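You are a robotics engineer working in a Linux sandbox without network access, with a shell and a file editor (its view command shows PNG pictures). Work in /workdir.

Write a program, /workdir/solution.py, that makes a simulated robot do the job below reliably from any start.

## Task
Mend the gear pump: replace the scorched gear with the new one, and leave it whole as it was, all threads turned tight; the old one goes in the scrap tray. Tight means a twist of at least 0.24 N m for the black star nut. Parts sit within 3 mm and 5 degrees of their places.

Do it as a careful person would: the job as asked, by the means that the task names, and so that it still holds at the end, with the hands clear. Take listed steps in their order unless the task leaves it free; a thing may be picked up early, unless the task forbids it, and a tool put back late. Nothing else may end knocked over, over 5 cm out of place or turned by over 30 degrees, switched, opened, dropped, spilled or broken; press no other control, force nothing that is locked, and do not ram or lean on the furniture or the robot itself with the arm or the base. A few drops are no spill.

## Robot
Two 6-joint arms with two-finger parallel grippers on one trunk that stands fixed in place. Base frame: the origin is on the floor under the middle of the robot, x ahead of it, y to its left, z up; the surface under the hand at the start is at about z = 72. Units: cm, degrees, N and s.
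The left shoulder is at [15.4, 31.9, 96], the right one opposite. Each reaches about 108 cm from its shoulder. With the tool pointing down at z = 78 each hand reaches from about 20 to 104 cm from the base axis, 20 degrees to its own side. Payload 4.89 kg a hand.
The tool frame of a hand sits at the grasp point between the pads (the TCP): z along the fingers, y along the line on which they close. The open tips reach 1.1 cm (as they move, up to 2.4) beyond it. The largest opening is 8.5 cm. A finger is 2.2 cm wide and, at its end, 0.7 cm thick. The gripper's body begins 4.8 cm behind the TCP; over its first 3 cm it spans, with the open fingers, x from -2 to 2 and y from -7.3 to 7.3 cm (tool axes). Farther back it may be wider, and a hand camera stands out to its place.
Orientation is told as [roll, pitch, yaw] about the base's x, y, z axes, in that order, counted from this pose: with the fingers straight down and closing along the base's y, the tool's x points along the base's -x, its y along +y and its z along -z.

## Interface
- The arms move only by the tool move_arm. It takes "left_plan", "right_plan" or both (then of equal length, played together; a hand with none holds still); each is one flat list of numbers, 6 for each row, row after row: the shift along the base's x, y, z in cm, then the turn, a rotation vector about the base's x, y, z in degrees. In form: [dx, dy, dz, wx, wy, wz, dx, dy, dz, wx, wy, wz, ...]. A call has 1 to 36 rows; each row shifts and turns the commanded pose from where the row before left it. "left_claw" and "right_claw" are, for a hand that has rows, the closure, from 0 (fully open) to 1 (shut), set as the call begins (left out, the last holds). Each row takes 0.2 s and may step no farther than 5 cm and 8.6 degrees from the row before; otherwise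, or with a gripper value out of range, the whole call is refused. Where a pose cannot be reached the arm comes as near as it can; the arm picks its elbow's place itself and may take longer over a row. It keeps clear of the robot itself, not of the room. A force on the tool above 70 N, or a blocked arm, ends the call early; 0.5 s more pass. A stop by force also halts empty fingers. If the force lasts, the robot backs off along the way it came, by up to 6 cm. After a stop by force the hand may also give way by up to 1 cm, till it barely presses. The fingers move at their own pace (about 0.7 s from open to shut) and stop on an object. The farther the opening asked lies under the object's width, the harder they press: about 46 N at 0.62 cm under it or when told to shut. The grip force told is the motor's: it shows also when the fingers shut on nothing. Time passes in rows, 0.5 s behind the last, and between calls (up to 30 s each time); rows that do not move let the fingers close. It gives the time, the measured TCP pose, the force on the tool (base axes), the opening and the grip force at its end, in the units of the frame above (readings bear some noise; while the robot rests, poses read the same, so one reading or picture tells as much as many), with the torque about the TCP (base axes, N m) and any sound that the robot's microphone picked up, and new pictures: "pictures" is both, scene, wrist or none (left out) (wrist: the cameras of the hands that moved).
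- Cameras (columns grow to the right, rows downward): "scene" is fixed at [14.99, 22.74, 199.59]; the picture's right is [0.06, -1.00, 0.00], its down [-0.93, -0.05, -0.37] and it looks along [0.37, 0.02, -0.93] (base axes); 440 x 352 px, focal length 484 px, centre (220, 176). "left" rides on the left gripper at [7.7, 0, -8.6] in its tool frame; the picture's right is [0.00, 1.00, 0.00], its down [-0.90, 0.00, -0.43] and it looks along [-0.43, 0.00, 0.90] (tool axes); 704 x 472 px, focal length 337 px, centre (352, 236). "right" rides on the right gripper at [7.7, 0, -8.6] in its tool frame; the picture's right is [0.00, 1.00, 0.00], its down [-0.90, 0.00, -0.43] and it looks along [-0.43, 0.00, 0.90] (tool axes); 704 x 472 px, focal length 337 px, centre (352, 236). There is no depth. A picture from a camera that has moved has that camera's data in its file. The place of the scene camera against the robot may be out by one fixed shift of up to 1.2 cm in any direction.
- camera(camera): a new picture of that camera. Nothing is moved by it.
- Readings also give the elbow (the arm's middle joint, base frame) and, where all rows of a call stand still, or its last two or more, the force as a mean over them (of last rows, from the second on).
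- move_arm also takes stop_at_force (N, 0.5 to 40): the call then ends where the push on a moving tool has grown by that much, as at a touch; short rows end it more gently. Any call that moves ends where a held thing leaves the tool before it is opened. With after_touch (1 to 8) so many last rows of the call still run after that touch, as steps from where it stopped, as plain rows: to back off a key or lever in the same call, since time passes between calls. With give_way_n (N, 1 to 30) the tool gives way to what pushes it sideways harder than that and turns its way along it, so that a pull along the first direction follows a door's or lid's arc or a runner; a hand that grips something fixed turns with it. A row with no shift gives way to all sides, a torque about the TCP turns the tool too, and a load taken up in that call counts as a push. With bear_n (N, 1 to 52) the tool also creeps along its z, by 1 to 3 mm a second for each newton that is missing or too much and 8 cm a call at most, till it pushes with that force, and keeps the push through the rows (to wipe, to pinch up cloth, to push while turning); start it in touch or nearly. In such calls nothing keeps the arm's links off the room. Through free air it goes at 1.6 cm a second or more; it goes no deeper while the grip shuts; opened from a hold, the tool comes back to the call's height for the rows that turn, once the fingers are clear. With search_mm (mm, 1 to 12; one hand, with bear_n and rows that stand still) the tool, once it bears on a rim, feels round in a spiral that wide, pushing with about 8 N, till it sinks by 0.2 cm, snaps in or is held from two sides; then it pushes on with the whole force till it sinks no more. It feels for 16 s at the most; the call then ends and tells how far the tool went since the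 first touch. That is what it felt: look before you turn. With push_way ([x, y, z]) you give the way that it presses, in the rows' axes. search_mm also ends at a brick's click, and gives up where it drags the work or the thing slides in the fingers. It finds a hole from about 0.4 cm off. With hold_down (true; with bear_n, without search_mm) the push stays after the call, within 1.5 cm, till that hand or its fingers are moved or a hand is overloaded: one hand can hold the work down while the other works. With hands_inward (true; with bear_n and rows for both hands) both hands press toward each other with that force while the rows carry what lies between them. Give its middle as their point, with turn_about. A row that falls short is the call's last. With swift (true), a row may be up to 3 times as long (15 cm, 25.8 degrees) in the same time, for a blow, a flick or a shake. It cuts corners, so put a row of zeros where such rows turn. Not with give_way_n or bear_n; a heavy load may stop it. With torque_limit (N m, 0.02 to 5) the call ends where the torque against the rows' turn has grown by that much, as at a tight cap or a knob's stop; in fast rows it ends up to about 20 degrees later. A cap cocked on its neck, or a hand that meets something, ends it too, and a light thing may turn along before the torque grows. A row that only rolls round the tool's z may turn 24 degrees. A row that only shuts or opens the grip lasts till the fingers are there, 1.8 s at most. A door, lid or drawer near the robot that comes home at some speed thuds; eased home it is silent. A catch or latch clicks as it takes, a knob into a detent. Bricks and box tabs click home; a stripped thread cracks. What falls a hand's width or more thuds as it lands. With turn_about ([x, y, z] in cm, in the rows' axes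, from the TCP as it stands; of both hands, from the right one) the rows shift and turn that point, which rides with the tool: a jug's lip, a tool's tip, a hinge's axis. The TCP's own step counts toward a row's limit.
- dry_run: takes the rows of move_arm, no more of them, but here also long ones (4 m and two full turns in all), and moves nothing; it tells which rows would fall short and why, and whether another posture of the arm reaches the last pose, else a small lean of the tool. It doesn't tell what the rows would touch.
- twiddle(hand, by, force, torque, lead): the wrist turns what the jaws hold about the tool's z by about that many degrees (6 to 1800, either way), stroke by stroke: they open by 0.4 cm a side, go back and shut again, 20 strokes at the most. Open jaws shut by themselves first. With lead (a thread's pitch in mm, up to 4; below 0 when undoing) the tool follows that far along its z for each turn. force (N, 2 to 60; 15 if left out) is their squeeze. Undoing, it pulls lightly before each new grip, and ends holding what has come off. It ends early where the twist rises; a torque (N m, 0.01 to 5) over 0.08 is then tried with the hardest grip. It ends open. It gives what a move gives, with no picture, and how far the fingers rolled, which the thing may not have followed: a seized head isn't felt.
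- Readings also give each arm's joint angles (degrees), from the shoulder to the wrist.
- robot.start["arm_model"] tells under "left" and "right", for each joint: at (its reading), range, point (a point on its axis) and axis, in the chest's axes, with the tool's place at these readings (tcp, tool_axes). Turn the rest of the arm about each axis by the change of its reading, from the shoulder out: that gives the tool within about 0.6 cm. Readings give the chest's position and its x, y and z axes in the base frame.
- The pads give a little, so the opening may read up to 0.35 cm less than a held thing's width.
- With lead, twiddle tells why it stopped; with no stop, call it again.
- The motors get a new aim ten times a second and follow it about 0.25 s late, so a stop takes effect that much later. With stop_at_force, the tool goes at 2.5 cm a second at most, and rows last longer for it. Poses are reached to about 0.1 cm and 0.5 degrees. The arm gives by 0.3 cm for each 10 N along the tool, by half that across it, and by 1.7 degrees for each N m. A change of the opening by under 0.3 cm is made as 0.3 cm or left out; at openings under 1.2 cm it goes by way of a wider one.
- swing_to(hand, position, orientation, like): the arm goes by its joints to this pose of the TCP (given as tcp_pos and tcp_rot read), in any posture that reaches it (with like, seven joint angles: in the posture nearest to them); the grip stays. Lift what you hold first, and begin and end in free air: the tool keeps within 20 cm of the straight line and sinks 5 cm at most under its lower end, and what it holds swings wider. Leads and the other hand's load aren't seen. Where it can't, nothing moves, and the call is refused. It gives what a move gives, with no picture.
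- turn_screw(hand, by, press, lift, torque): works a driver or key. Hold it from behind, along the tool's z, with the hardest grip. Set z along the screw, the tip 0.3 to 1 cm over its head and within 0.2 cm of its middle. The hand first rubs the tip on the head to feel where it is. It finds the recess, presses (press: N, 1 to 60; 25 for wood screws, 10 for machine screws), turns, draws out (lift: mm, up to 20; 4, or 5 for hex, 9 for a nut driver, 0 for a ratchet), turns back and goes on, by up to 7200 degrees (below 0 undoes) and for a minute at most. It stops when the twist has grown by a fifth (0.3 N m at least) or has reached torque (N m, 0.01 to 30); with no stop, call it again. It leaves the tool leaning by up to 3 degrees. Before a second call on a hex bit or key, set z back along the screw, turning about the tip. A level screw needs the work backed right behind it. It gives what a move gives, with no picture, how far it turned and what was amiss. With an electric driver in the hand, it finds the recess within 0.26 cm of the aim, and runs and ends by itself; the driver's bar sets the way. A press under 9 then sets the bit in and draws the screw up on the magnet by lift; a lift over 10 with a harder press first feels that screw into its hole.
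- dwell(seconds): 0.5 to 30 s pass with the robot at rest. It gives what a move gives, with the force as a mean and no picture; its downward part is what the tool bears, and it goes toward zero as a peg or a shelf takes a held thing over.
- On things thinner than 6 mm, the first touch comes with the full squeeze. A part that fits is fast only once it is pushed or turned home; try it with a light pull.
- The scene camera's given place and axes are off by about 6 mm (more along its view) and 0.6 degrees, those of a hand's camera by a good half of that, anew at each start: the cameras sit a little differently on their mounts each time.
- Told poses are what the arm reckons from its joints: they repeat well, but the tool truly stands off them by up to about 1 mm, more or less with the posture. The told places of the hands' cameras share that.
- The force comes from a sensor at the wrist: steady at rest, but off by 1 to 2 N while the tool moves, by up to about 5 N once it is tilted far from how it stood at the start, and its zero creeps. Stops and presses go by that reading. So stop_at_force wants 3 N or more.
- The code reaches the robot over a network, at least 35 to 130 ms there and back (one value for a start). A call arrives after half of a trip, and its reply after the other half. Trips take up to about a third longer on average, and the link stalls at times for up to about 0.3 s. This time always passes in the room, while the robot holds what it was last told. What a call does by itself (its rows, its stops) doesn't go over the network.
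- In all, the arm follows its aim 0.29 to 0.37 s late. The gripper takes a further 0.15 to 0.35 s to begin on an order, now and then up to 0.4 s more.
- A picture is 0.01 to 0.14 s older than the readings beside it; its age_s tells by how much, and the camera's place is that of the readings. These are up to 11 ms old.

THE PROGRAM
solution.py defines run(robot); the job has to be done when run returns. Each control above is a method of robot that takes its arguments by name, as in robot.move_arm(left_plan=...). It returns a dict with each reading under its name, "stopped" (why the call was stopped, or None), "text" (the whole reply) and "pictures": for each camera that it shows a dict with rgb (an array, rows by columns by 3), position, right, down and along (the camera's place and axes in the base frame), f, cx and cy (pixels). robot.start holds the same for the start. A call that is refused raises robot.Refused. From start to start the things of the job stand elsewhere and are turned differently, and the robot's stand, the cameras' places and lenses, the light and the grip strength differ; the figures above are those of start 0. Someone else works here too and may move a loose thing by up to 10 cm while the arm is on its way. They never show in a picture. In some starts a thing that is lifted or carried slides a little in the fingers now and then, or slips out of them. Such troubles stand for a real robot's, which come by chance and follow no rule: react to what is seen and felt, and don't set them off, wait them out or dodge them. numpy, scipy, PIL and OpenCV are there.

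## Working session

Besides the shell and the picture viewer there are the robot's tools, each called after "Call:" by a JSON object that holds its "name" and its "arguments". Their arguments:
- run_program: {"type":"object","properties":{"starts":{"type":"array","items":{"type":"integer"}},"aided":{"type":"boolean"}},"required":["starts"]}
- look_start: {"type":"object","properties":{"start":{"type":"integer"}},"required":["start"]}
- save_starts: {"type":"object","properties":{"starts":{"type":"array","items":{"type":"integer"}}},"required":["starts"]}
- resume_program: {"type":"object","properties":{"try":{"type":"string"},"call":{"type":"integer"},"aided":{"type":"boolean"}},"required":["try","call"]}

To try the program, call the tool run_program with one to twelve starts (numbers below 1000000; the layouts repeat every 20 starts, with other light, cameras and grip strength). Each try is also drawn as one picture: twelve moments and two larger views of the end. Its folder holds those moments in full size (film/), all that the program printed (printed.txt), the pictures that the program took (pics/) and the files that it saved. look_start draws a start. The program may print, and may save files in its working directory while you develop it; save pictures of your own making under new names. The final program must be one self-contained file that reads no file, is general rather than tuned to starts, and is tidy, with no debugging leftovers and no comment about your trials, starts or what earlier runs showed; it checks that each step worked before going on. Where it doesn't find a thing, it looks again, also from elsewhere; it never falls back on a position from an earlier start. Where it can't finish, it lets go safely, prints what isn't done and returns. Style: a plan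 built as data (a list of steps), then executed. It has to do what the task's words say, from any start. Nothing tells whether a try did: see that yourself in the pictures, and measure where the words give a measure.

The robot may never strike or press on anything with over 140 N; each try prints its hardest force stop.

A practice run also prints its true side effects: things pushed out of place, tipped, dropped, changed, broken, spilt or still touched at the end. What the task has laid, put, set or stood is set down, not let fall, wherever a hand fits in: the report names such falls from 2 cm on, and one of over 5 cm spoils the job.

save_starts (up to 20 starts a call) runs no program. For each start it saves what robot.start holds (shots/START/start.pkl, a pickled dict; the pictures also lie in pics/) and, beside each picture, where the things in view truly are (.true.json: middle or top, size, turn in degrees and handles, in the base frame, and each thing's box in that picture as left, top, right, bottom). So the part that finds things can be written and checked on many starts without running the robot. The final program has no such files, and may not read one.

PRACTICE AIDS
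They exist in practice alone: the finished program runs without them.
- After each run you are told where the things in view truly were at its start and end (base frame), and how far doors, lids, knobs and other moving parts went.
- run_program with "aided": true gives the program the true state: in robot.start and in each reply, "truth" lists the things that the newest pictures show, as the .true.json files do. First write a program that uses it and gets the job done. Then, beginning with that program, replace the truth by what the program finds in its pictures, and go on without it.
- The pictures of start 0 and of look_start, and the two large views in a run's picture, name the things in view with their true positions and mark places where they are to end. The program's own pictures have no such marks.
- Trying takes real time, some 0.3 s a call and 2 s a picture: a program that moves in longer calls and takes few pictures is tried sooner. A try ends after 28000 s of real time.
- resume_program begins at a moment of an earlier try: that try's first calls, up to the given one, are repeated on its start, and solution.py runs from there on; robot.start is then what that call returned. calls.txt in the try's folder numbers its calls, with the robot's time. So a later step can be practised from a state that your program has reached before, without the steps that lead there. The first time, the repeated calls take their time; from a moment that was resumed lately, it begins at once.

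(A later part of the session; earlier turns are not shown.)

```bash
cd /workdir && cat src/p3_arm.py
```

```text
# ---------------------------------------------------------------- moving


class Trouble(Exception):
    """A step did not work out; it may be tried again."""


class Blocked(Trouble):
    """The arm itself has met something; that way is not tried again."""


def rows_between(origin, goal, step, angle):
    """Straight rows from one place and turn to another. The last row is short, which makes the arm land exactly."""
    shift, swing = np.subtract(goal, origin)
    count = int(max(1, np.ceil(np.linalg.norm(shift) / step), np.ceil(np.linalg.norm(swing) / angle)))
    shares = list(np.linspace(0, 1, count + 1))
    long = max(np.linalg.norm(shift) / 0.3, np.linalg.norm(swing) / 1.5) / count
    if long > 1.6:
        shares.insert(-1, 1 - 1 / (count * long))
    turns = Rotation.from_euler("xyz", [origin[1] + share * swing for share in shares], degrees=True)
    return np.c_[np.outer(np.diff(shares), shift), (turns[1:] * turns[:-1].inv()).as_rotvec(degrees=True)]


class Arm:
    """One arm. It keeps track of the commanded pose, from which the robot counts its rows."""

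    WIDEST = 8.5
    ROLL_RANGE = 160.0
    SHOULDER = (15.4, 31.9)  # of the left arm; close under it, the hand would meet the trunk

    def __init__(self, robot, side):
        self.robot, self.side, self.reply = robot, side, robot.start
        self.place = self.turn = None
        self.reach = {}  # what the dry runs have told since the last move
        self.adopt()

    def read(self, key):
        return np.array(self.reply[f"{self.side}_{key}"], float)

    @property
    def hand(self):
        """The measured pose of the TCP, with z pointing up while the fingers point down."""
        return pose(self.read("tcp_pos"), self.read("tcp_rot"))

    @property
    def gap(self):
        return float(self.read("finger_gap"))

    @property
    def yaw_range(self):
        """The yaws between which the wrist can roll while the fingers point down."""
        shoulder = self.read("joint angles")[0]
        return -self.ROLL_RANGE - shoulder, self.ROLL_RANGE - shoulder

    def adopt(self):
        """Count from the measured pose from now on."""
        self.place, self.turn = self.read("tcp_pos"), self.read("tcp_rot")
        joints = self.read("joint angles")
        wound = joints[6] - joints[0]
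        self.turn[2] = wound + wrap(self.turn[2] - wound)

    def play(self, rows, gap=None, **options):
        """Play rows; returns why they were stopped, or None."""
        self.reach = {}
        if gap is not None:
            options[f"{self.side}_claw"] = float(1 - gap / self.WIDEST)
        for first in range(0, len(rows), 36):
            options[f"{self.side}_plan"] = np.ravel(rows[first:first + 36]).astype(float).tolist()
            try:
                self.reply = self.robot.move_arm(**options)
            except self.robot.Refused as refusal:
                self.adopt()
                raise Trouble(f"a move was refused ({refusal})") from refusal
            if self.reply["stopped"]:
                self.adopt()
                break
        return self.reply["stopped"]

    def move(self, place=None, turn=None, step=4.0, angle=7.5, **options):
        """Move to a pose; returns why the move was stopped, or None."""
        origin = self.place, self.turn
        self.place = self.place if place is None else np.array(place, float)
        self.turn = self.turn if turn is None else np.array(turn, float)
        stopped = self.play(rows_between(origin, (self.place, self.turn), step, angle), **options)
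        if "blocked" in str(stopped):
            self.play(rows_between((self.place, self.turn), origin, 2.0, 4.0))
            self.adopt()
            raise Blocked(stopped)
        return stopped

    def go(self, place=None, turn=None, **options):
        """Move through free air, and check the arrival."""
        stopped = self.move(place, turn, **options)
        if stopped:
            raise Trouble(f"a move was stopped ({stopped})")
        if np.linalg.norm(self.read("tcp_pos") - self.place) > 1.5:
            self.adopt()
            raise Trouble("a pose is out of reach")

    def land(self, place, turn):
        """Come to a pose by a short slanting step, which the arm follows best, and correct what is left."""
        for _ in range(3):
            self.go(np.add(place, (0.22, 0.22, 0.1)), turn, step=2.0)
            self.go(place, turn)
            off, skew = self.read("tcp_pos") - place, wrap(self.read("tcp_rot") - turn)
            if np.abs(off[:2]).max() < 0.045 and np.abs(skew).max() < 0.45:
                break
            self.place = self.place + off * (0.7, 0.7, 0)
            self.turn = self.turn + np.where(np.abs(skew) < 0.45, 0, 0.7 * skew)

    def feel(self, place, force, step=0.3):
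        """Go gently to a place; returns whether something was touched on the way."""
        turn = self.turn
        touched = bool(self.move(place, step=step, stop_at_force=force))
        self.turn = turn
        return touched

    def lower(self, z, force, step=0.2):
        """Go straight down to a height; returns whether something was touched on the way."""
        x, y, _ = self.place
        touched = self.feel((x, y, z), force, step)
        self.place[:2] = x, y
        return touched

    def roll(self, yaw, lead=0.0, angle=20.0, **options):
        """Roll the upright hand to a yaw while following a thread; returns why it was stopped, or None."""
        by = yaw - self.turn[2]
        count = int(max(1, np.ceil(abs(by) / angle)))
        self.place, self.turn = self.place + (0, 0, lead * by / 360), self.turn + (0, 0, by)
        return self.play([(0, 0, lead * by / 360 / count, 0, 0, by / count)] * count, **options)

    def set_gap(self, gap):
        self.play([np.zeros(6)], gap)

    def reaches(self, hand):
        """Whether the arm can come down to a pose of the hand, and a little beyond."""
        place, turn = hand[:3, 3], turn_of(hand)
        key = tuple(np.rint([*place / 2, *turn / 10]))
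        if key not in self.reach and np.linalg.norm(place[:2] - self.SHOULDER) > 19:
            way = [(self.place, self.turn), (place + (0, 0, 12), (0, 0, turn[2])), (place + (0, 0, 12), turn),
                   (place - (0, 0, 1), turn), (place - (2, 0, 1), turn)]
            rows = np.vstack([rows_between(*leg, 99, 90) for leg in zip(way, way[1:])])
            self.reach[key] = "short" not in self.robot.dry_run(**{f"{self.side}_plan": rows.ravel().tolist()})["text"]
        return self.reach.get(key, False)
```

```bash
cd /workdir && sed -n 1,400p src/p4_job.py
```

```text
# ---------------------------------------------------------------- the job

BENCH_Z = 72.0  # about; the pictures of the pump give the exact height
GOOD, LOOSE = 0.5, 0.42  # agreement from which a large thing, or a part in any attitude, counts as seen
BLUE, RED, WOOD = (215, 22, 0.28), (0, 14, 0.4), (30, 16, 0.16)
IN_HOLDER, IN_TRAY = upright(0, 0, 1.0), upright(0, 0, 0.4)
PITCH = 0.125  # of the studs' thread
SEATED_TWIST, TIGHT_TWIST, PROOF_TWIST = 0.25, 0.5, 0.34
REST = (30, -62, 106)  # of the right hand
LOOKOUTS = [(38, 22, 112), (38, 2, 112), (38, 42, 112), (52, 22, 112), (30, 12, 108)]
CALIBRATION_VIEWS = [((0, 0, 20), (0, 0, 0)), ((0, 3, 16), (0, 25, 0)), ((0, -2, 16), (0, -15, 0)),
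                     ((0, 0, 16), (0, 0, 90)), ((0, 0, 16), (0, 0, -90))]
SURVEY_VIEWS = [((-4, 14, 34), (0, 15, 0)), ((-4, -14, 34), (0, 15, 0)), ((2, 0, 36), (0, 25, 0))]
GEAR_VIEWS = [(0, 0, -90), (0, 0, 0), (0, 15, 0)]
PROBES = [(0, 0), (0, 0), *[(r * np.cos(a), r * np.sin(a)) for r, count in ((0.11, 6), (0.22, 10))
                            for a in np.linspace(0, 2 * np.pi, count, endpoint=False)]]


@dataclass
class Part:
    """A thing that is handled."""
    name: str
    shape: Shape
    frame: Wireframe
    size: tuple  # half its length, half its width, its height
    width: float  # between the pads
    opening: float  # of the jaws around it
    band: tuple  # heights between which the pads hold it
    grasp: float  # height of the TCP
    seat: np.ndarray = None  # its pose on the pump
    entry: float = 0.0  # height above the seat at which it first meets the pump
    place: np.ndarray = None  # its pose when last seen; None while that is unknown
    spot: np.ndarray = None  # the pose that is kept free for it on the bench
    doubtful: bool = False  # whether it may lie otherwise than its pose tells, even upside down
    fallen: bool = False  # whether it has yet to be taken up after a fall

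    @property
    def flat(self):
        return self.shape.period == 180

    @property
    def waist(self):
        return sum(self.band) / 2

    @property
    def good(self):
        """The agreement from which it counts as seen."""
        return 0.55 if self.flat else 0.42

    @property
    def parking(self):
        """Where it is best put down, counted from the pump: heavy parts off its ends, light ones out of their way."""
        return [(-3, 19), (-3, -19)] if self.flat else [(14, 6)]

    @property
    def solid(self):
        return (0, 0, *self.size[:2], 0.6, 0, self.size[2])

    @property
    def level(self):
        return tilt_of(self.place) < 0.2

    def fits(self, hand, width):
        """Whether the pads get hold of it from a pose in its own frame, while the rest of the hand stays off it."""
        core = (0, 0, self.size[0] - 0.6, 3, 0, *self.band) if self.flat else post(0, 0.6, *self.band)
        pads = moved(hand, cloud((0, 0, 1.1, 0, 0, -finger_reach(width), 0), 0.2))
        points = moved(hand, hand_points(width + 0.5))
        return distance_to(core, pads).min() < -0.3 and all(
            distance_to(solid, points).min() > 0.1 for solid in [*self.shape.solids, (*self.solid[:6], self.band[0])])


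@dataclass
class Grasp:
    """A way to take a part. Only from a plain one can it be fitted; after any other it is put down first."""
    hand: np.ndarray
    opening: float
    width: float
    plain: bool = False
    rest: np.ndarray = None  # how the part is put down, counted from its spot
    yaw: float = 0.0  # of the hand as it does so
    lying: np.ndarray = None  # the part's pose, rolled so that the jaws shut along its y
    cost: float = 0.0


def all_parts():
    nut = (NUT, LOOSE_NUT, (1.7, 1.7, 2.1), 3.25, 4.6, (0.9, 2.1), 3.2)
    gear = (GEAR, LOOSE_GEAR, (1.9, 1.9, 5.0), 1.2, 3.5, (2.4, 5.0), 5.2)
    cover = (COVER, LOOSE_COVER, (5.8, 2.6, 2.6), 5.2, 7.4, (0, 2.2), 2.6)
    plate = (PLATE, LOOSE_PLATE, (6.0, 2.9, 0.8), 5.8, 7.4, (0, 0.8), 2.15)
    return {part.name: part for part in (
        Part("wear plate", *plate, upright(0, 0, PLATE_Z), STUD_Z - PLATE_Z),
        Part("cover", *cover, upright(0, 0, COVER_Z), STUD_Z - COVER_Z),
        Part("first nut", *nut, upright(-STUD_X, 0, NUT_Z), 1.3),
        Part("second nut", *nut, upright(STUD_X, 0, NUT_Z), 1.3),
        Part("scorched gear", *gear),
        Part("new gear", *gear, entry=PLATE_Z - GEAR_Z))}


class Scene:
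    """What is known of the bench and the things on it, and where that leaves room for the hand."""

    def __init__(self, arm):
        self.arm = arm
        self.parts = all_parts()
        self.bench_z = BENCH_Z
        self.pump = self.tray = self.holder = self.bench = None
        self.strangers = []  # poses at which something unseen was met

    def obstacles(self, but=None, spots=False):
        """Pose and solid of every known thing but one part, and on request of the spots that are kept free."""
        things = [(self.pump, [BASE, *BODY, *STUDS, *SHAFTS]), (self.tray, TRAY_WALLS), (self.holder, HOLDER.solids[:1])]
        for part in self.parts.values():
            if part is not but:
                things += [(part.place, [part.solid]), (part.spot if spots else None, [part.solid])]
        things += [(where, [post(0, 4, 0, 3)]) for where in self.strangers if spots]
        return [(where, solid) for where, solids in things if where is not None for solid in solids]

    def clearance(self, part, points, spots=False):
        """How far each point is from the nearest known thing but this part."""
        return np.min([distance_to(solid, moved(np.linalg.inv(where), points))
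                       for where, solid in self.obstacles(part, spots)], axis=0)

    def highest(self, but):
        return max(moved(where, cloud(solid, 99))[:, 2].max() for where, solid in self.obstacles(but))

    def in_open_air(self, hand, points):
        """Whether points of the hand keep off whatever stands round the bare bench, and the arm behind it too."""
        depth = self.bench.beyond(points)
        doubtful = points[points[:, 2] - self.bench_z < 3 * (depth - 1)] * (1, 1, 0) + (0, 0, self.bench_z + 0.4)
        return ((self.clearance(None, doubtful) < 4).all() and hand[0, 2] > -0.45
                and moved(hand, (0, 0, WRIST_Z))[1] < max(self.tray[1, 3], self.holder[1, 3]) + 3)

    def could_lie(self, part, poses, slack):
        """At which of many poses a part could rest: on the bench or near a thing, in neither, and not in its twin."""
        rim = part.frame.points[part.frame.rim][::10]
        points = (rim @ poses[:, :3, :3].transpose(0, 2, 1) + poses[:, None, :3, 3]).reshape(-1, 3)
        apart = np.minimum(self.clearance(part, points), points[:, 2] - self.bench_z).reshape(len(poses), len(rim))
        middles = poses[:, :3] @ (0, 0, part.waist, 1)
        possible = (np.abs(apart.min(axis=1) - 1.3) < 1.3 + slack) & (middles[:, 0] > self.bench.front - 2)
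        for twin in self.parts.values():
            if twin is not part and twin.shape is part.shape and twin.place is not None:
                possible &= np.linalg.norm(middles - moved(twin.place, (0, 0, part.waist)), axis=1) > 2
        return possible

    def levelled(self, part, found):
        """A fitted pose, made exact if the part stands level on the bench, in the holder or on the pump."""
        if part.shape is PLATE and found[2, 2] < 0:
            found = found @ part.frame.flip
        if tilt_of(found) < (3 if part.flat else 8):
            x, y, z = found[:3, 3]
            if part.shape is NUT and np.linalg.norm((x, y) - moved(self.pump, part.seat[:3, 3])[:2]) < 0.4:
                return upright(x, y, z, turn_of(found)[2])
            for height in (0, IN_HOLDER[2, 3], GEAR_Z) if part.shape is GEAR else (0, part.seat[2, 3]):
                if abs(z - self.bench_z - height) < 0.28:
                    return upright(x, y, self.bench_z + height, turn_of(found)[2])
        return found

    def on_pump(self, part):
        x, y, z = moved(np.linalg.inv(self.pump) @ part.place, (0, 0, part.waist))
        return abs(x) < 7 and abs(y) < 4 and z > 5

    def off_seat(self, part):
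        """How far an upright part is beside its seat, and how far above it."""
        shift = part.place[:3, 3] - moved(self.pump, part.seat[:3, 3])
        return (np.linalg.norm(shift[:2]) if part.level else np.inf), shift[2]

    def on_stud(self, part):
        return part.shape is NUT and self.off_seat(part)[0] < 0.4

    def seated(self, part):
        beside, above = self.off_seat(part)
        return beside < 0.25 and abs(above) < 0.3

    def in_tray(self, part):
        x, y, z = moved(np.linalg.inv(self.tray) @ part.place, (0, 0, part.size[2] / 2))
        return abs(x) < 5.5 and abs(y) < 4 and z < 3.5

    # ---- room for the hand

    def usual_yaw(self, part):
        return 0.0 if part.shape is NUT else wrap(turn_of(self.pump)[2] + 90, 180) - 90

    def is_free(self, part, spot):
        """Whether a pose on the bench is bare, leaves room for the hand, and is within the arm's reach."""
        ground = moved(spot, cloud((0, 0, part.size[0] + 1.5, part.opening / 2 + 1.5, 0, 0.3, 0.3), 0.7))
        if not self.bench.is_bare(ground).all() or self.clearance(part, ground, True).min() < 1.3:
            return False
        hand = spot @ upright(0, 0, part.grasp)
        points = moved(hand, hand_points(part.opening))
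        return self.clearance(part, points, True).min() > 1 and self.in_open_air(hand, points) and self.arm.reaches(hand)

    def free_spots(self, part, apart=0.0):
        """The poses on the bench at which a part can be put down, the best first, and some way apart."""
        given = [] if part.spot is None or not self.is_free(part, part.spot) else [part.spot]
        yield from given
        shifts = product(range(-30, 31, 2), range(-34, 35, 2))
        for x, y in sorted(shifts, key=lambda shift: np.hypot(*np.subtract(part.parking, shift).T).min()):
            spot = upright(self.pump[0, 3] + x, self.pump[1, 3] + y, self.bench_z, self.usual_yaw(part))
            if all(np.linalg.norm(spot - other) > apart for other in given) and self.is_free(part, spot):
                given.append(spot)
                yield spot

    def keep_spot(self, part):
        part.spot = next(self.free_spots(part), None)
        if part.spot is None:
            raise Trouble(f"there is no room to put the {part.name} down")

    def has_room(self, part, hand, grasp):
        """Whether the hand can come to a pose along its own axis and shut there, touching nothing else."""
        low, high = self.arm.yaw_range
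        if tilt_of(hand) > 56 or not low + 10 < turn_of(hand)[2] < high - 10:
            return False
        stages = [(grasp.width, 0), (grasp.opening, 0), (grasp.opening, 2), (grasp.opening, 4)]
        points = moved(hand, np.vstack([hand_points(gap) + (0, 0, back) for gap, back in stages]))
        return (points[:, 2].min() > self.bench_z and self.clearance(part, points).min() > 0.1
                and self.in_open_air(hand, points))

    def plain_grasp(self, part):
        """The grasp from straight above at the middle of a level part."""
        yaw = usual = self.usual_yaw(part)
        if part.flat:
            yaw += wrap(turn_of(part.place)[2] - usual, 180)
            yaw += 180 * (yaw < self.arm.yaw_range[0] + 10)
        return Grasp(upright(*moved(part.place, (0, 0, part.grasp)), yaw), part.opening, part.width, True, np.eye(4), usual)

    def is_handy(self, part):
        """Whether a part lies so that it can be taken with the plain grasp."""
        if not part.level:
            return False
        grasp = self.plain_grasp(part)
        return self.on_stud(part) or (part.shape is GEAR and self.on_pump(part)) or self.has_room(part, grasp.hand, grasp)

    def other_grasps(self, part, lying):
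        """The ways to take a part that lies at a pose, across its y or, if that stands up, across its z."""
        across, width, waist, height = lying[:3, 1], part.width, part.waist, part.size[2]
        if abs(across[2]) > 0.75:
            across, width, waist = lying[:3, 2], height, height / 2
        for y in (across, -across):
            z = np.array([0, 0, 1]) - y[2] * y
            z, base = z / np.linalg.norm(z), np.eye(4)
            base[:3, :3] = np.column_stack([np.cross(y, z), y, z])
            square = wrap(-np.degrees(np.arctan2(lying[:3, 0] @ z, lying[:3, 0] @ base[:3, 0])), 90)
            shifts = np.outer(range(-3, 4), (1.5, 0, 0)) if part.flat else np.outer(range(3), (0, 0, 0.4))
            for lean, shift, rise in product((square, 0, 20, -20, 37, -37, 45, -45, 53, -53), shifts, np.arange(6) / 5):
                hand = base @ pose((0, 0, 0), (0, lean, 0))
                hand[:3, 3] = moved(lying, shift + (0, 0, waist)) + (part.grasp - waist) * hand[:3, 2] + (0, 0, rise)
                for play in (1.8, 0.9) if part.fits(np.linalg.inv(lying) @ hand, width) else ():
                    cost = (np.linalg.norm(shift) / 2 + abs(lean - square) / 20 + abs(lean) / 45 + 3 * rise - play / 2
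                            + abs(turn_of(hand)[2] - self.usual_yaw(part)) / 180)
                    grasp = Grasp(hand, width + play, width, lying=lying, cost=cost)
                    if self.has_room(part, hand, grasp):
                        yield grasp

    def choose_grasp(self, part):
        """The plain grasp, or else one that lets the part be put down upright, or so that the next one gets it further."""
        if self.is_handy(part):
            return self.plain_grasp(part)
        level = np.degrees(np.arctan2(part.place[2, 1], part.place[2, 0]))
        rolls = [0] if part.flat else [level] if abs(part.place[2, 2]) < 0.9 else level + np.arange(0, 180, 45)
        grasps = [grasp for roll in rolls for grasp in self.other_grasps(part, part.place @ upright(0, 0, 0, roll))]
        grasps.sort(key=lambda grasp: grasp.cost)
        spots = list(islice(self.free_spots(part, 7), 8))
        for tip, spot in product((0, 90, 180), spots):
            rests = []
            for spin, side in product(range(0, 360, 180 if part.flat and not tip else 90), SIDES if tip else (1,)):
                rest = pose((0, 0, 0), (0, side * tip, spin))
                rest[:3, 3] = -moved(rest, (0, 0, part.size[2] / 2)) + (0, 0, part.size[0] if tip == 90 else part.size[2] / 2)
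                onward = spot @ pose((0, 0, part.size[0] + 1), (0, 52, spin + 90 * (1 - side))) @ upright(0, 0, 2)
                if not tip or (self.has_room(part, onward, self.plain_grasp(part)) and self.arm.reaches(onward)):
                    rests.append(spot @ rest)
            for grasp in grasps:
                hands = [(rest, rest @ np.linalg.inv(grasp.lying) @ grasp.hand) for rest in rests]
                for rest, hand in sorted(hands, key=lambda pair: abs(turn_of(pair[1])[2] - turn_of(grasp.hand)[2])):
                    if self.has_room(part, upright(0, 0, 0.1) @ hand, grasp) and all(map(self.arm.reaches, (grasp.hand, hand))):
                        part.spot, grasp.yaw = spot, turn_of(hand)[2]
                        grasp.rest = np.linalg.inv(spot) @ rest @ np.linalg.inv(grasp.lying) @ part.place
                        return grasp
        return None


class Job(Scene):
    """The looking and handling that the steps are made of, and the steps themselves."""

    def __init__(self, robot):
        super().__init__(Arm(robot, "left"))
        self.robot = robot
        self.rng = np.random.default_rng(0)
        self.mount = np.zeros(6)
        self.first_views = None  # of the bench, before anything was touched
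        self.at_a_loss = False  # whether the last survey did not show what was sought
        self.held = self.grasp = self.grip = None  # the part in the hand, how it was taken, and its pose in the hand
        self.aloft = False  # whether the hand alone bears that part

    # ---- looking

    def look(self):
        picture = self.robot.camera(camera="left")["pictures"]["left"]
        view = View(picture, self.mount, self.arm.hand, self.arm.gap)
        if self.bench is not None:
            view.screens.append((BODY, self.pump))
        return view

    def spot_by_colour(self, view, shape, colour, z, radius, near, within):
        """The best match of a shape standing on the bench, among the patches of its colour at a height."""
        fits = [locate(view, shape, upright(x, y, self.bench_z), radius, cell=0.2)
                for x, y, _ in patches(view, colour, self.bench_z + z) if np.hypot(x - near[0], y - near[1]) < within]
        return max(fits, key=lambda fit: fit[1], default=(None, 0.0))

    def find_pump(self):
        for place in LOOKOUTS:
            self.arm.go(place, (0, 10, 0), gap=Arm.WIDEST)
            pump, score = self.spot_by_colour(self.look(), WHOLE_PUMP, BLUE, 0.8, 7, (0, 0), 110)
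            if score > GOOD:
                self.pump = pump
                return
        raise Trouble("the pump is not to be seen")

    def measure_pump(self):
        """See the pump from several sides, and fit its pose together with the camera's mount."""
        self.find_pump()
        views = []
        for shift, turn in CALIBRATION_VIEWS:
            self.arm.go(moved(self.pump, shift), turn)
            views.append(self.look())
            if len(views) == 1:
                self.pump, _ = locate(views[0], WHOLE_PUMP, self.pump, 2.5, 10)

        def layout(x):
            for view in views:
                view.set_mount(x[:6])
            return [(view, WHOLE_PUMP, upright(*x[6:])) for view in views]

        x = refine(layout, [0] * 6 + [*self.pump[:3, 3], turn_of(self.pump)[2]],
                   [0.3] * 3 + [0.35] * 3 + [1, 1, 1, 3], (16, 12, 8, 6, 4, 3, 2, 1.5, 1.5))
        if min(view.agreement(shape, where)[0] for view, shape, where in layout(x)) < GOOD:
            raise Trouble("the views of the pump do not agree")
        self.mount, self.pump, self.bench_z = x[:6], upright(*x[6:]), x[8]
        for part in self.parts.values():
            if part.seat is not None:
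                part.place = self.pump @ part.seat

    def survey(self):
        """Look over the bench, from other places after a failure, and note where the tray and the holder stand."""
        views, tray, holder = [], (self.tray, GOOD), (self.holder, 0.78)
        middle, stray = self.pump[:3, 3], self.rng.uniform((0, -4, -5), (4, 4, 0)) * self.at_a_loss
        self.at_a_loss = True
        for shift, turn in SURVEY_VIEWS:
            self.travel(middle + shift + stray, turn, gap=Arm.WIDEST)
            views.append(self.look())
            tray = max(tray, self.spot_by_colour(views[-1], TRAY, RED, 2.0, 4, middle, 40), key=lambda fit: fit[1])
            holder = max(holder, self.spot_by_colour(views[-1], HOLDER, WOOD, 1.8, 3, middle, 40), key=lambda fit: fit[1])
        self.tray, self.holder = tray[0], holder[0]
        return views

    def map_bench(self):
        """Map the bare bench, and choose a spot on it for each part that has to come off."""
        self.first_views = self.survey()
        if self.tray is None or self.holder is None:
            raise Trouble("the tray or the gear's holder is not to be seen")
        self.bench, self.at_a_loss = Bench(self.pump[:3, 3], self.first_views), False
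        self.parts["new gear"].place = self.holder @ IN_HOLDER
        for part in self.parts.values():
            if part.seat is not None:
                self.keep_spot(part)

    def find_tray(self):
        for shift, pitch in [((2, 0, 27), 5), ((2, 0, 30), 22), ((-4, -8, 30), 15)]:
            self.travel(self.tray[:3, 3] + shift, (0, pitch, 0))
            tray, score = self.spot_by_colour(self.look(), TRAY, RED, 2.0, 4, self.tray[:3, 3], 20)
            if score > GOOD:
                self.tray = tray
                return
        raise Trouble("the scrap tray is not to be seen")

    def inspect_gears(self):
        """Tell which gear in the open pump is the scorched one."""
        for turn in GEAR_VIEWS:
            self.travel(moved(self.pump, (0, 0, 16)), turn)
            view = self.look()
            seats = [upright(side * SHAFT_X, 0, GEAR_Z) for side in SIDES]
            fits = [locate(view, GEAR, self.pump @ seat, 0.3) for seat in seats]
            brown = [redness(view, where) for where, _ in fits]
            if min(score for _, score in fits) > self.parts["scorched gear"].good and abs(brown[0] - brown[1]) > 0.06:
                scorched = int(np.argmax(brown))
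                self.parts["scorched gear"].place = fits[scorched][0]
                self.parts["new gear"].seat = seats[scorched]
                return
        raise Trouble("the scorched gear cannot be told from the other")

    def inspect_pocket(self):
        """See that the pocket is empty, and how the new gear has to be turned to mesh with the other."""
        gear = self.parts["new gear"]
        x = gear.seat[0, 3]
        for turn in GEAR_VIEWS:
            self.travel(moved(self.pump, (0, 0, 16)), turn)
            view = self.look()
            other, score = locate(view, GEAR, self.pump @ upright(-x, 0, GEAR_Z), 0.3)
            if score > GOOD and view.agreement(OPEN_PUMP, self.pump)[0] > GOOD:
                gear.seat = upright(x, 0, GEAR_Z, GEAR.period / 2 - turn_of(np.linalg.inv(self.pump) @ other)[2])
                return
```

```bash
cd /workdir && sed -n 400,810p src/p4_job.py
```

```text
                return
        raise Trouble("the drive gear is not to be seen")

    def see_nut(self, nut):
        """Note how high a nut stands on its stud; returns whether it is there."""
        view, seat, rise = self.look(), self.pump @ nut.seat, 0.4
        eye = view.camera[:3, 3]
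        for radius in (1.0, 0.3):
            found, score = locate(view, NUT, seat @ upright(0, 0, rise), radius)
            ray = moved(found, (0, 0, 2.1)) - eye
            rise = eye[2] + ray[2] * ((seat[:2, 3] - eye[:2]) @ ray[:2]) / (ray[:2] @ ray[:2]) - 2.1 - seat[2, 3]
        if score > nut.good:
            nut.place = upright(*moved(seat, (0, 0, rise)), turn_of(found)[2])
        return score > nut.good

    def look_down_on(self, part):
        """Hover over a level part with open jaws and note where exactly it is; returns whether it is there."""
        hand = self.plain_grasp(part).hand
        self.travel(hand[:3, 3] + (0, 0, 6), turn_of(hand), gap=part.opening)
        if self.on_stud(part):
            return self.see_nut(part)
        found, score = locate(self.look(), part.shape, part.place, 2.0, 15 if part.flat else 180)
        if score > part.good + 0.07:
            part.place = found
        return score > part.good + 0.07

    def look_round(self, part, guess):
        """See a part slantwise from three sides and note how it lies; returns whether it is there."""
        x, y, z = moved(guess, (0, 0, part.waist))
        views, z = [], max(z + 12, self.highest(None) + 2.5)
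        for yaw in (0, 115, -125):
            for back in (9, 6, 3, 0):
                hand = upright(x, y, z, yaw) @ upright(-back, 0, 0)
                if self.in_open_air(hand, moved(hand, hand_points(Arm.WIDEST))) and self.arm.reaches(hand):
                    self.travel(hand[:3, 3], (0, 0, yaw), gap=Arm.WIDEST)
                    views.append(self.look())
                    break
        if len(views) < 2:
            return False
        found, score = fit_freely(views, part.frame, fit_freely(views, part.frame, guess)[0])
        flipped, rival = fit_freely(views, part.frame, found @ part.frame.flip)
        if rival > score + 0.02:
            found, score = flipped, rival
        if score > LOOSE:
            part.place, part.doubtful = self.levelled(part, found), False
        return score > LOOSE

    def search_for(self, part):
        """Survey the bench for a part that has been moved or has fallen: the likeliest pose, or None."""
        views, count = self.survey(), 600000
        places = self.pump[:3, 3] + self.rng.uniform((-21, -32, 0), (21, 40, 0), (count, 3))
        places[:, 2] += self.rng.choice([0, 0, 2.5, STUD_Z], count) * self.rng.random(count)
        for view, earlier in zip(views, self.first_views):
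            view.compare(earlier, self.bench_z)
            places = places[~view.is_stale(places) | (self.rng.random(len(places)) < 0.3)]
        hints = [] if part.seat is None else [self.pump @ part.seat]
        hints += [self.holder @ IN_HOLDER] * (part.name == "new gear")
        found, score = locate_loose(views, part.frame, places, hints, lambda *poses: self.could_lie(part, *poses), self.rng)
        return found if score > LOOSE - 0.1 else None

    def find(self, part):
        """See where exactly a part is."""
        if part.place is not None and not part.doubtful and self.is_handy(part) and self.look_down_on(part):
            return
        if part.place is None or not self.look_round(part, part.place):
            guess = self.search_for(part)
            if guess is None or not self.look_round(part, guess):
                raise Trouble(f"the {part.name} is not to be seen")
            self.at_a_loss = False
        if self.is_handy(part):
            self.look_down_on(part)

    # ---- handling

    def travel(self, place, turn, gap=None):
        """Go to a pose by way of a height at which hand and load clear everything, and come down with care."""
        arm, load = self.arm, hand_points(0)
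        if self.held:
            load = np.vstack([hand_points(self.grasp.width), moved(self.grip, cloud(self.held.solid, 99))])
        turns = [np.multiply(either, share) for either in (arm.turn, turn) for share in (0, 0.5, 1)]
        clear = self.highest(self.held) - min(moved(pose((0, 0, 0), each), load)[:, 2].min() for each in turns) + 0.9
        if np.linalg.norm(arm.place[:2] - place[:2]) > 0.5 or np.abs(turn - arm.turn).max() > 5:
            if arm.place[2] < clear:
                arm.go((*arm.place[:2], clear), step=3.0)
            above = (*place[:2], max(clear, place[2]))
            if max(np.hypot(*arm.turn[:2]), np.hypot(*turn[:2])) > 26:
                arm.go(None, (0, 0, arm.turn[2]), angle=5.0)
                arm.go(above, (0, 0, turn[2]))
                arm.go(above, turn, angle=3.0)
            arm.go(above, turn, step=4.8, gap=gap)
        if place[2] < min(clear, arm.place[2]) - 0.1:
            arm.go(place, turn, step=0.5, gap=gap, stop_at_force=12)
        elif gap is not None or np.linalg.norm(arm.place - place) > 0.05:
            arm.go(place, turn, gap=gap)

    def hand_pose(self, goal, yaw):
        """Place and turn of the hand that put the held part at a goal, with the yaw nearest to the one given."""
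        period = self.held.shape.period
        spin = wrap(yaw - turn_of(goal @ np.linalg.inv(self.grip))[2]) if self.grasp.plain else 0
        if self.held.shape is not NUT:
            spin = period * round(spin / period)
        hand = goal @ upright(0, 0, 0, spin) @ np.linalg.inv(self.grip)
        turn = turn_of(hand)
        turn[2] = yaw + wrap(turn[2] - yaw)
        return hand[:3, 3], turn

    def pick(self, part):
        """Shut the jaws on a part that has just been seen."""
        grasp = self.choose_grasp(part)
        if grasp is None:
            raise Trouble(f"the fingers cannot get at the {part.name}")
        place, turn, grip = grasp.hand[:3, 3], turn_of(grasp.hand), np.linalg.inv(grasp.hand) @ part.place
        self.travel(moved(grasp.hand, (0, 0, 5)), turn, gap=grasp.opening)
        if self.arm.feel(place, 6, step=0.4):
            raise Trouble(f"the fingers met something on their way to the {part.name}")
        if grasp.plain:
            found, score = locate(self.look(), part.shape, part.place, 0.6, 4 if part.flat else 8)
            if score < part.good or np.linalg.norm(found[:2, 3] - place[:2]) > 0.35:
                raise Trouble(f"the {part.name} is not between the fingers")
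            x, _, z = moved(np.linalg.inv(self.arm.hand), found[:3, 3])
            grip = upright(x, 0, z, 0 if part.flat else turn_of(found)[2] - turn[2])
        self.held, self.grasp, self.grip = part, grasp, grip
        self.arm.set_gap(0)
        self.check_held()

    def holds(self):
        return abs(self.arm.gap - self.grasp.width) < 0.5

    def check_held(self):
        if not self.holds():
            raise Trouble(f"the {self.held.name} is not in the hand")

    def see_grip(self):
        """Note how the part sits in the hand now; returns whether that could be seen."""
        self.check_held()
        grip, score = locate_in_hand(self.look(), self.held.shape if self.grasp.plain else self.held.frame, self.grip)
        if score > self.held.good - 0.07:
            self.grip = grip
        return score > self.held.good - 0.07

    def lift(self):
        """Draw the held part straight off what it sits on."""
        height = self.bench_z + STUD_Z + 0.3 - (self.arm.hand @ self.grip)[2, 3] if self.on_pump(self.held) else 2.0
        if self.arm.feel(self.arm.place + (0, 0, np.clip(height, 0.5, 4.6)), 20, step=0.5):
            raise Trouble(f"the {self.held.name} does not come away")
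        self.aloft = True
        self.check_held()

    def release(self):
        """Open the jaws and draw the hand back along its axis."""
        self.held.fallen, self.held, self.aloft = False, None, False
        self.arm.set_gap(self.grasp.opening)
        self.arm.go(moved(pose(self.arm.place, self.arm.turn), (0, 0, 6)), step=1.5)

    def set_down(self, goal):
        """Carry the held part to a pose, lower it till it touches, and let go."""
        part = self.held
        place, turn = self.hand_pose(goal, self.grasp.yaw)
        self.travel(place + (0, 0, 3), turn)
        self.see_grip()
        place, turn = self.hand_pose(goal, turn[2])
        self.arm.go(place + (0, 0, 3), turn, step=0.5, stop_at_force=12)
        if not (self.arm.lower(place[2] + 0.8, 5, step=0.5) or self.arm.lower(place[2] - 1.5, 4, step=0.15)):
            raise Trouble(f"the {part.name} meets nothing to rest on")
        self.check_held()
        if self.arm.place[2] > place[2] + 0.7 and self.see_grip():
            now, meant = (moved(where, cloud(part.solid, 99))[:, 2].min() for where in (self.arm.hand @ self.grip, goal))
            if now > meant + 0.7:
                self.strangers.append(upright(*goal[:2, 3], self.bench_z))
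                raise Trouble(f"something lies where the {part.name} was to go")
        part.place, part.doubtful = goal, not self.grasp.plain
        self.release()

    def insert(self, yaw, rest=0.0):
        """Lower the held part onto the pump till it is at most rest above its seat, trying round if it catches."""
        part = self.held
        seat = self.pump @ part.seat
        place, turn = self.hand_pose(seat, yaw)
        self.travel(place + (0, 0, part.entry + 0.8), turn)
        for x, y in PROBES:
            if not self.see_grip():
                break
            place, turn = self.hand_pose(upright(x, y, 0) @ seat, turn[2])
            self.arm.land(place + (0, 0, part.entry + 0.5), turn)
            self.arm.lower(place[2] + rest - 0.45, 5)
            self.check_held()
            if self.arm.read("tcp_pos")[2] - place[2] < rest + 0.2:
                part.place, self.aloft = seat @ upright(0, 0, rest), False
                return
            self.arm.go((*self.arm.place[:2], place[2] + part.entry + 0.5), step=0.5)
        self.grasp.plain, self.grasp.rest = False, upright(0, 0, 0, turn_of(self.grip)[2])
        raise Trouble(f"the {part.name} needs a fresh grip")

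    def recover(self):
        """Get into a state from which a step can begin again."""
        self.arm.play([np.zeros(6)] * 4)
        if self.held and not (self.aloft and self.holds()):
            if self.aloft or not self.grasp.plain:
                self.held.place, self.held.fallen = None, True
            self.held, self.aloft = None, False
            self.arm.set_gap(self.grasp.opening)
        if self.arm.place[2] < self.bench_z + 20:
            self.arm.move(moved(pose(self.arm.place, self.arm.turn), (0, 0, 4)), step=1.0)
            if not self.held:
                self.arm.move((*self.arm.place[:2], self.bench_z + 24), step=3.0)

    def let_go(self):
        """Leave whatever is still in the hand resting on something, and draw back."""
        part = self.held
        if part:
            with suppress(Trouble):
                self.set_down(part.spot if self.on_pump(part) and part.spot is not None else part.place)
        if self.held:
            with suppress(Trouble):
                self.arm.lower(self.bench_z + 2, 5, step=0.5)
            self.aloft = False
        self.recover()

    # ---- the nuts

    def regrip(self, nut, rise, yaw):
        """Take the nut on its stud afresh, with the wrist wound to a yaw."""
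        self.arm.set_gap(nut.opening)
        self.arm.roll(yaw, angle=22.0)
        self.arm.go(moved(self.pump @ nut.seat, (0, 0, nut.grasp + rise)), (0, 0, yaw))
        self.arm.set_gap(0)
        self.check_held()

    def nut_rise(self, nut):
        """Open the jaws and see how far the nut stands above its seat."""
        self.arm.set_gap(nut.opening)
        if not self.see_nut(nut):
            raise Trouble(f"the {nut.name} is not on its stud")
        return self.off_seat(nut)[1]

    def caught(self):
        """Whether the thread holds the nut in the hand against a light pull."""
        before = self.arm.read("ft_force")[2]
        self.arm.move(self.arm.place + (0, 0, 0.3), step=0.15)
        if min(before, 0) - self.arm.read("ft_force")[2] < 3 and self.arm.read("ft_force")[2] > -4:
            return False
        self.arm.move(self.arm.place - (0, 0, 0.3), step=0.15)
        return True

    def unscrew(self, nut):
        low, high = self.arm.yaw_range
        rise = self.off_seat(nut)[1]
        for stroke in range(14):
            self.regrip(nut, rise, low)
            if self.arm.roll(high, PITCH, angle=22.0):
                raise Trouble(f"the {nut.name} does not turn")
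            rise += PITCH * (high - low) / 360
            if rise > 0.6 and not self.caught():
                if self.arm.feel(self.arm.place + (0, 0, 1.2), 12, step=0.4):
                    raise Trouble(f"the {nut.name} is still on its thread")
                self.grip[:3, :3], self.grip[:2, 3] = np.eye(3), 0
                self.arm.roll(0)
                return
            if stroke % 2:
                rise = self.nut_rise(nut)
        raise Trouble(f"the {nut.name} does not come off")

    def screw_down(self, nut):
        low, high = self.arm.yaw_range
        rise = self.off_seat(nut)[1]
        for _ in range(14):
            if rise > 0.6:
                self.arm.move(self.arm.place - (0, 0, 0.1))
            stopped = self.arm.roll(low, PITCH, angle=20.0 if rise > 0.25 else 10.0, torque_limit=SEATED_TWIST)
            rise = self.nut_rise(nut)
            if stopped and rise < 0.2:
                return
            self.regrip(nut, max(rise, 0.05), high)
        raise Trouble(f"the {nut.name} does not go down")

    # ---- the steps

    def clear_right_arm(self):
        right = Arm(self.robot, "right")
        right.go((*right.place[:2], max(right.place[2], REST[2])))
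        right.go(REST, (0, 0, 0))

    def take_off(self, name):
        """Take a part off the pump and leave it lying handy on the bench."""
        part = self.parts[name]
        for _ in range(6):
            if not self.held:
                self.find(part)
                if self.is_handy(part) and not self.on_pump(part):
                    return
            self.keep_spot(part)
            if not self.held:
                self.pick(part)
                if self.on_stud(part):
                    self.unscrew(part)
                self.lift()
            self.set_down(part.spot @ self.grasp.rest)
        raise Trouble(f"the {name} does not come to lie on the bench")

    def scrap(self, name):
        """Set a part down in the tray. If it has fallen in by itself, it is taken up again where that can be done."""
        part = self.parts[name]
        for _ in range(5):
            if not self.held:
                self.find(part)
                if self.in_tray(part) and not (part.fallen and self.choose_grasp(part)):
                    return
                self.pick(part)
                self.lift()
            if self.grasp.plain:
                self.find_tray()
            self.set_down(self.tray @ IN_TRAY if self.grasp.plain else part.spot @ self.grasp.rest)
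        raise Trouble(f"the {name} does not get into the tray")

    def put_on(self, name):
        """Fetch a part and fit it to the pump."""
        part = self.parts[name]
        for _ in range(7):
            if not self.held:
                self.find(part)
                if self.seated(part) and not part.fallen:
                    return
                self.pick(part)
                if not self.on_stud(part):
                    self.lift()
            if not self.grasp.plain:
                self.keep_spot(part)
                self.set_down(part.spot @ self.grasp.rest)
                continue
            if part.shape is not NUT:
                self.insert(self.usual_yaw(part))
            else:
                if self.aloft:
                    self.travel(moved(self.pump @ part.seat, (0, 0, part.grasp + 3.1)), (0, 0, 0))
                    self.arm.roll(self.arm.yaw_range[1])
                    self.insert(self.arm.turn[2], rest=0.8)
                self.screw_down(part)
            self.release()
        raise Trouble(f"the {name} does not come to sit in its place")

    def tighten(self, name):
        """Turn a nut till it resists firmly, and prove with a fresh grip that it holds the twist."""
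        nut = self.parts[name]
        self.put_on(name)
        self.pick(nut)
        for _ in range(8):
            self.regrip(nut, 0, 70)
            self.arm.roll(-38, angle=3.0, torque_limit=TIGHT_TWIST)
            self.regrip(nut, 0, 70)
            if self.arm.roll(34, angle=2.0, torque_limit=PROOF_TWIST) and abs(self.nut_rise(nut)) < 0.2:
                self.release()
                return
        raise Trouble(f"the {name} does not get tight")

    def withdraw(self):
        self.travel(self.pump[:3, 3] + (-3, 0, 24), (0, 0, 0), gap=Arm.WIDEST)
        if self.look().agreement(WHOLE_PUMP, self.pump)[0] < GOOD - 0.05:
            raise Trouble("the pump does not look whole")


PLAN = [
    ("move the right arm out of the way", Job.clear_right_arm),
    ("find and measure the pump", Job.measure_pump),
    ("map the bench", Job.map_bench),
    ("take off the first nut", Job.take_off, "first nut"),
    ("take off the second nut", Job.take_off, "second nut"),
    ("take off the cover", Job.take_off, "cover"),
    ("take off the wear plate", Job.take_off, "wear plate"),
    ("inspect the gears", Job.inspect_gears),
    ("put the scorched gear in the scrap tray", Job.scrap, "scorched gear"),
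    ("inspect the empty pocket", Job.inspect_pocket),
    ("fit the new gear", Job.put_on, "new gear"),
    ("fit the wear plate", Job.put_on, "wear plate"),
    ("fit the cover", Job.put_on, "cover"),
    ("screw on the second nut", Job.put_on, "second nut"),
    ("screw on the first nut", Job.put_on, "first nut"),
    ("tighten the second nut", Job.tighten, "second nut"),
    ("tighten the first nut", Job.tighten, "first nut"),
    ("withdraw and check the pump", Job.withdraw),
]


def carry_out(job, words, action, *arguments):
    """Do one step of the plan, beginning anew after trouble; returns whether it is done."""
    for _ in range(6):
        try:
            action(job, *arguments)
            return True
        except Trouble as trouble:
            print(f"Trouble with the step to {words}: {trouble}.")
            with suppress(Trouble):
                job.recover()
            if isinstance(trouble, Blocked):
                break
    return False


def run(robot):
    job = Job(robot)
    for number, step in enumerate(PLAN):
        if not carry_out(job, *step):
            with suppress(Trouble):
                job.let_go()
            print("Not done: " + "; ".join(words for words, *_ in PLAN[number:]) + ".")
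            return
    print("The pump is mended.")
```

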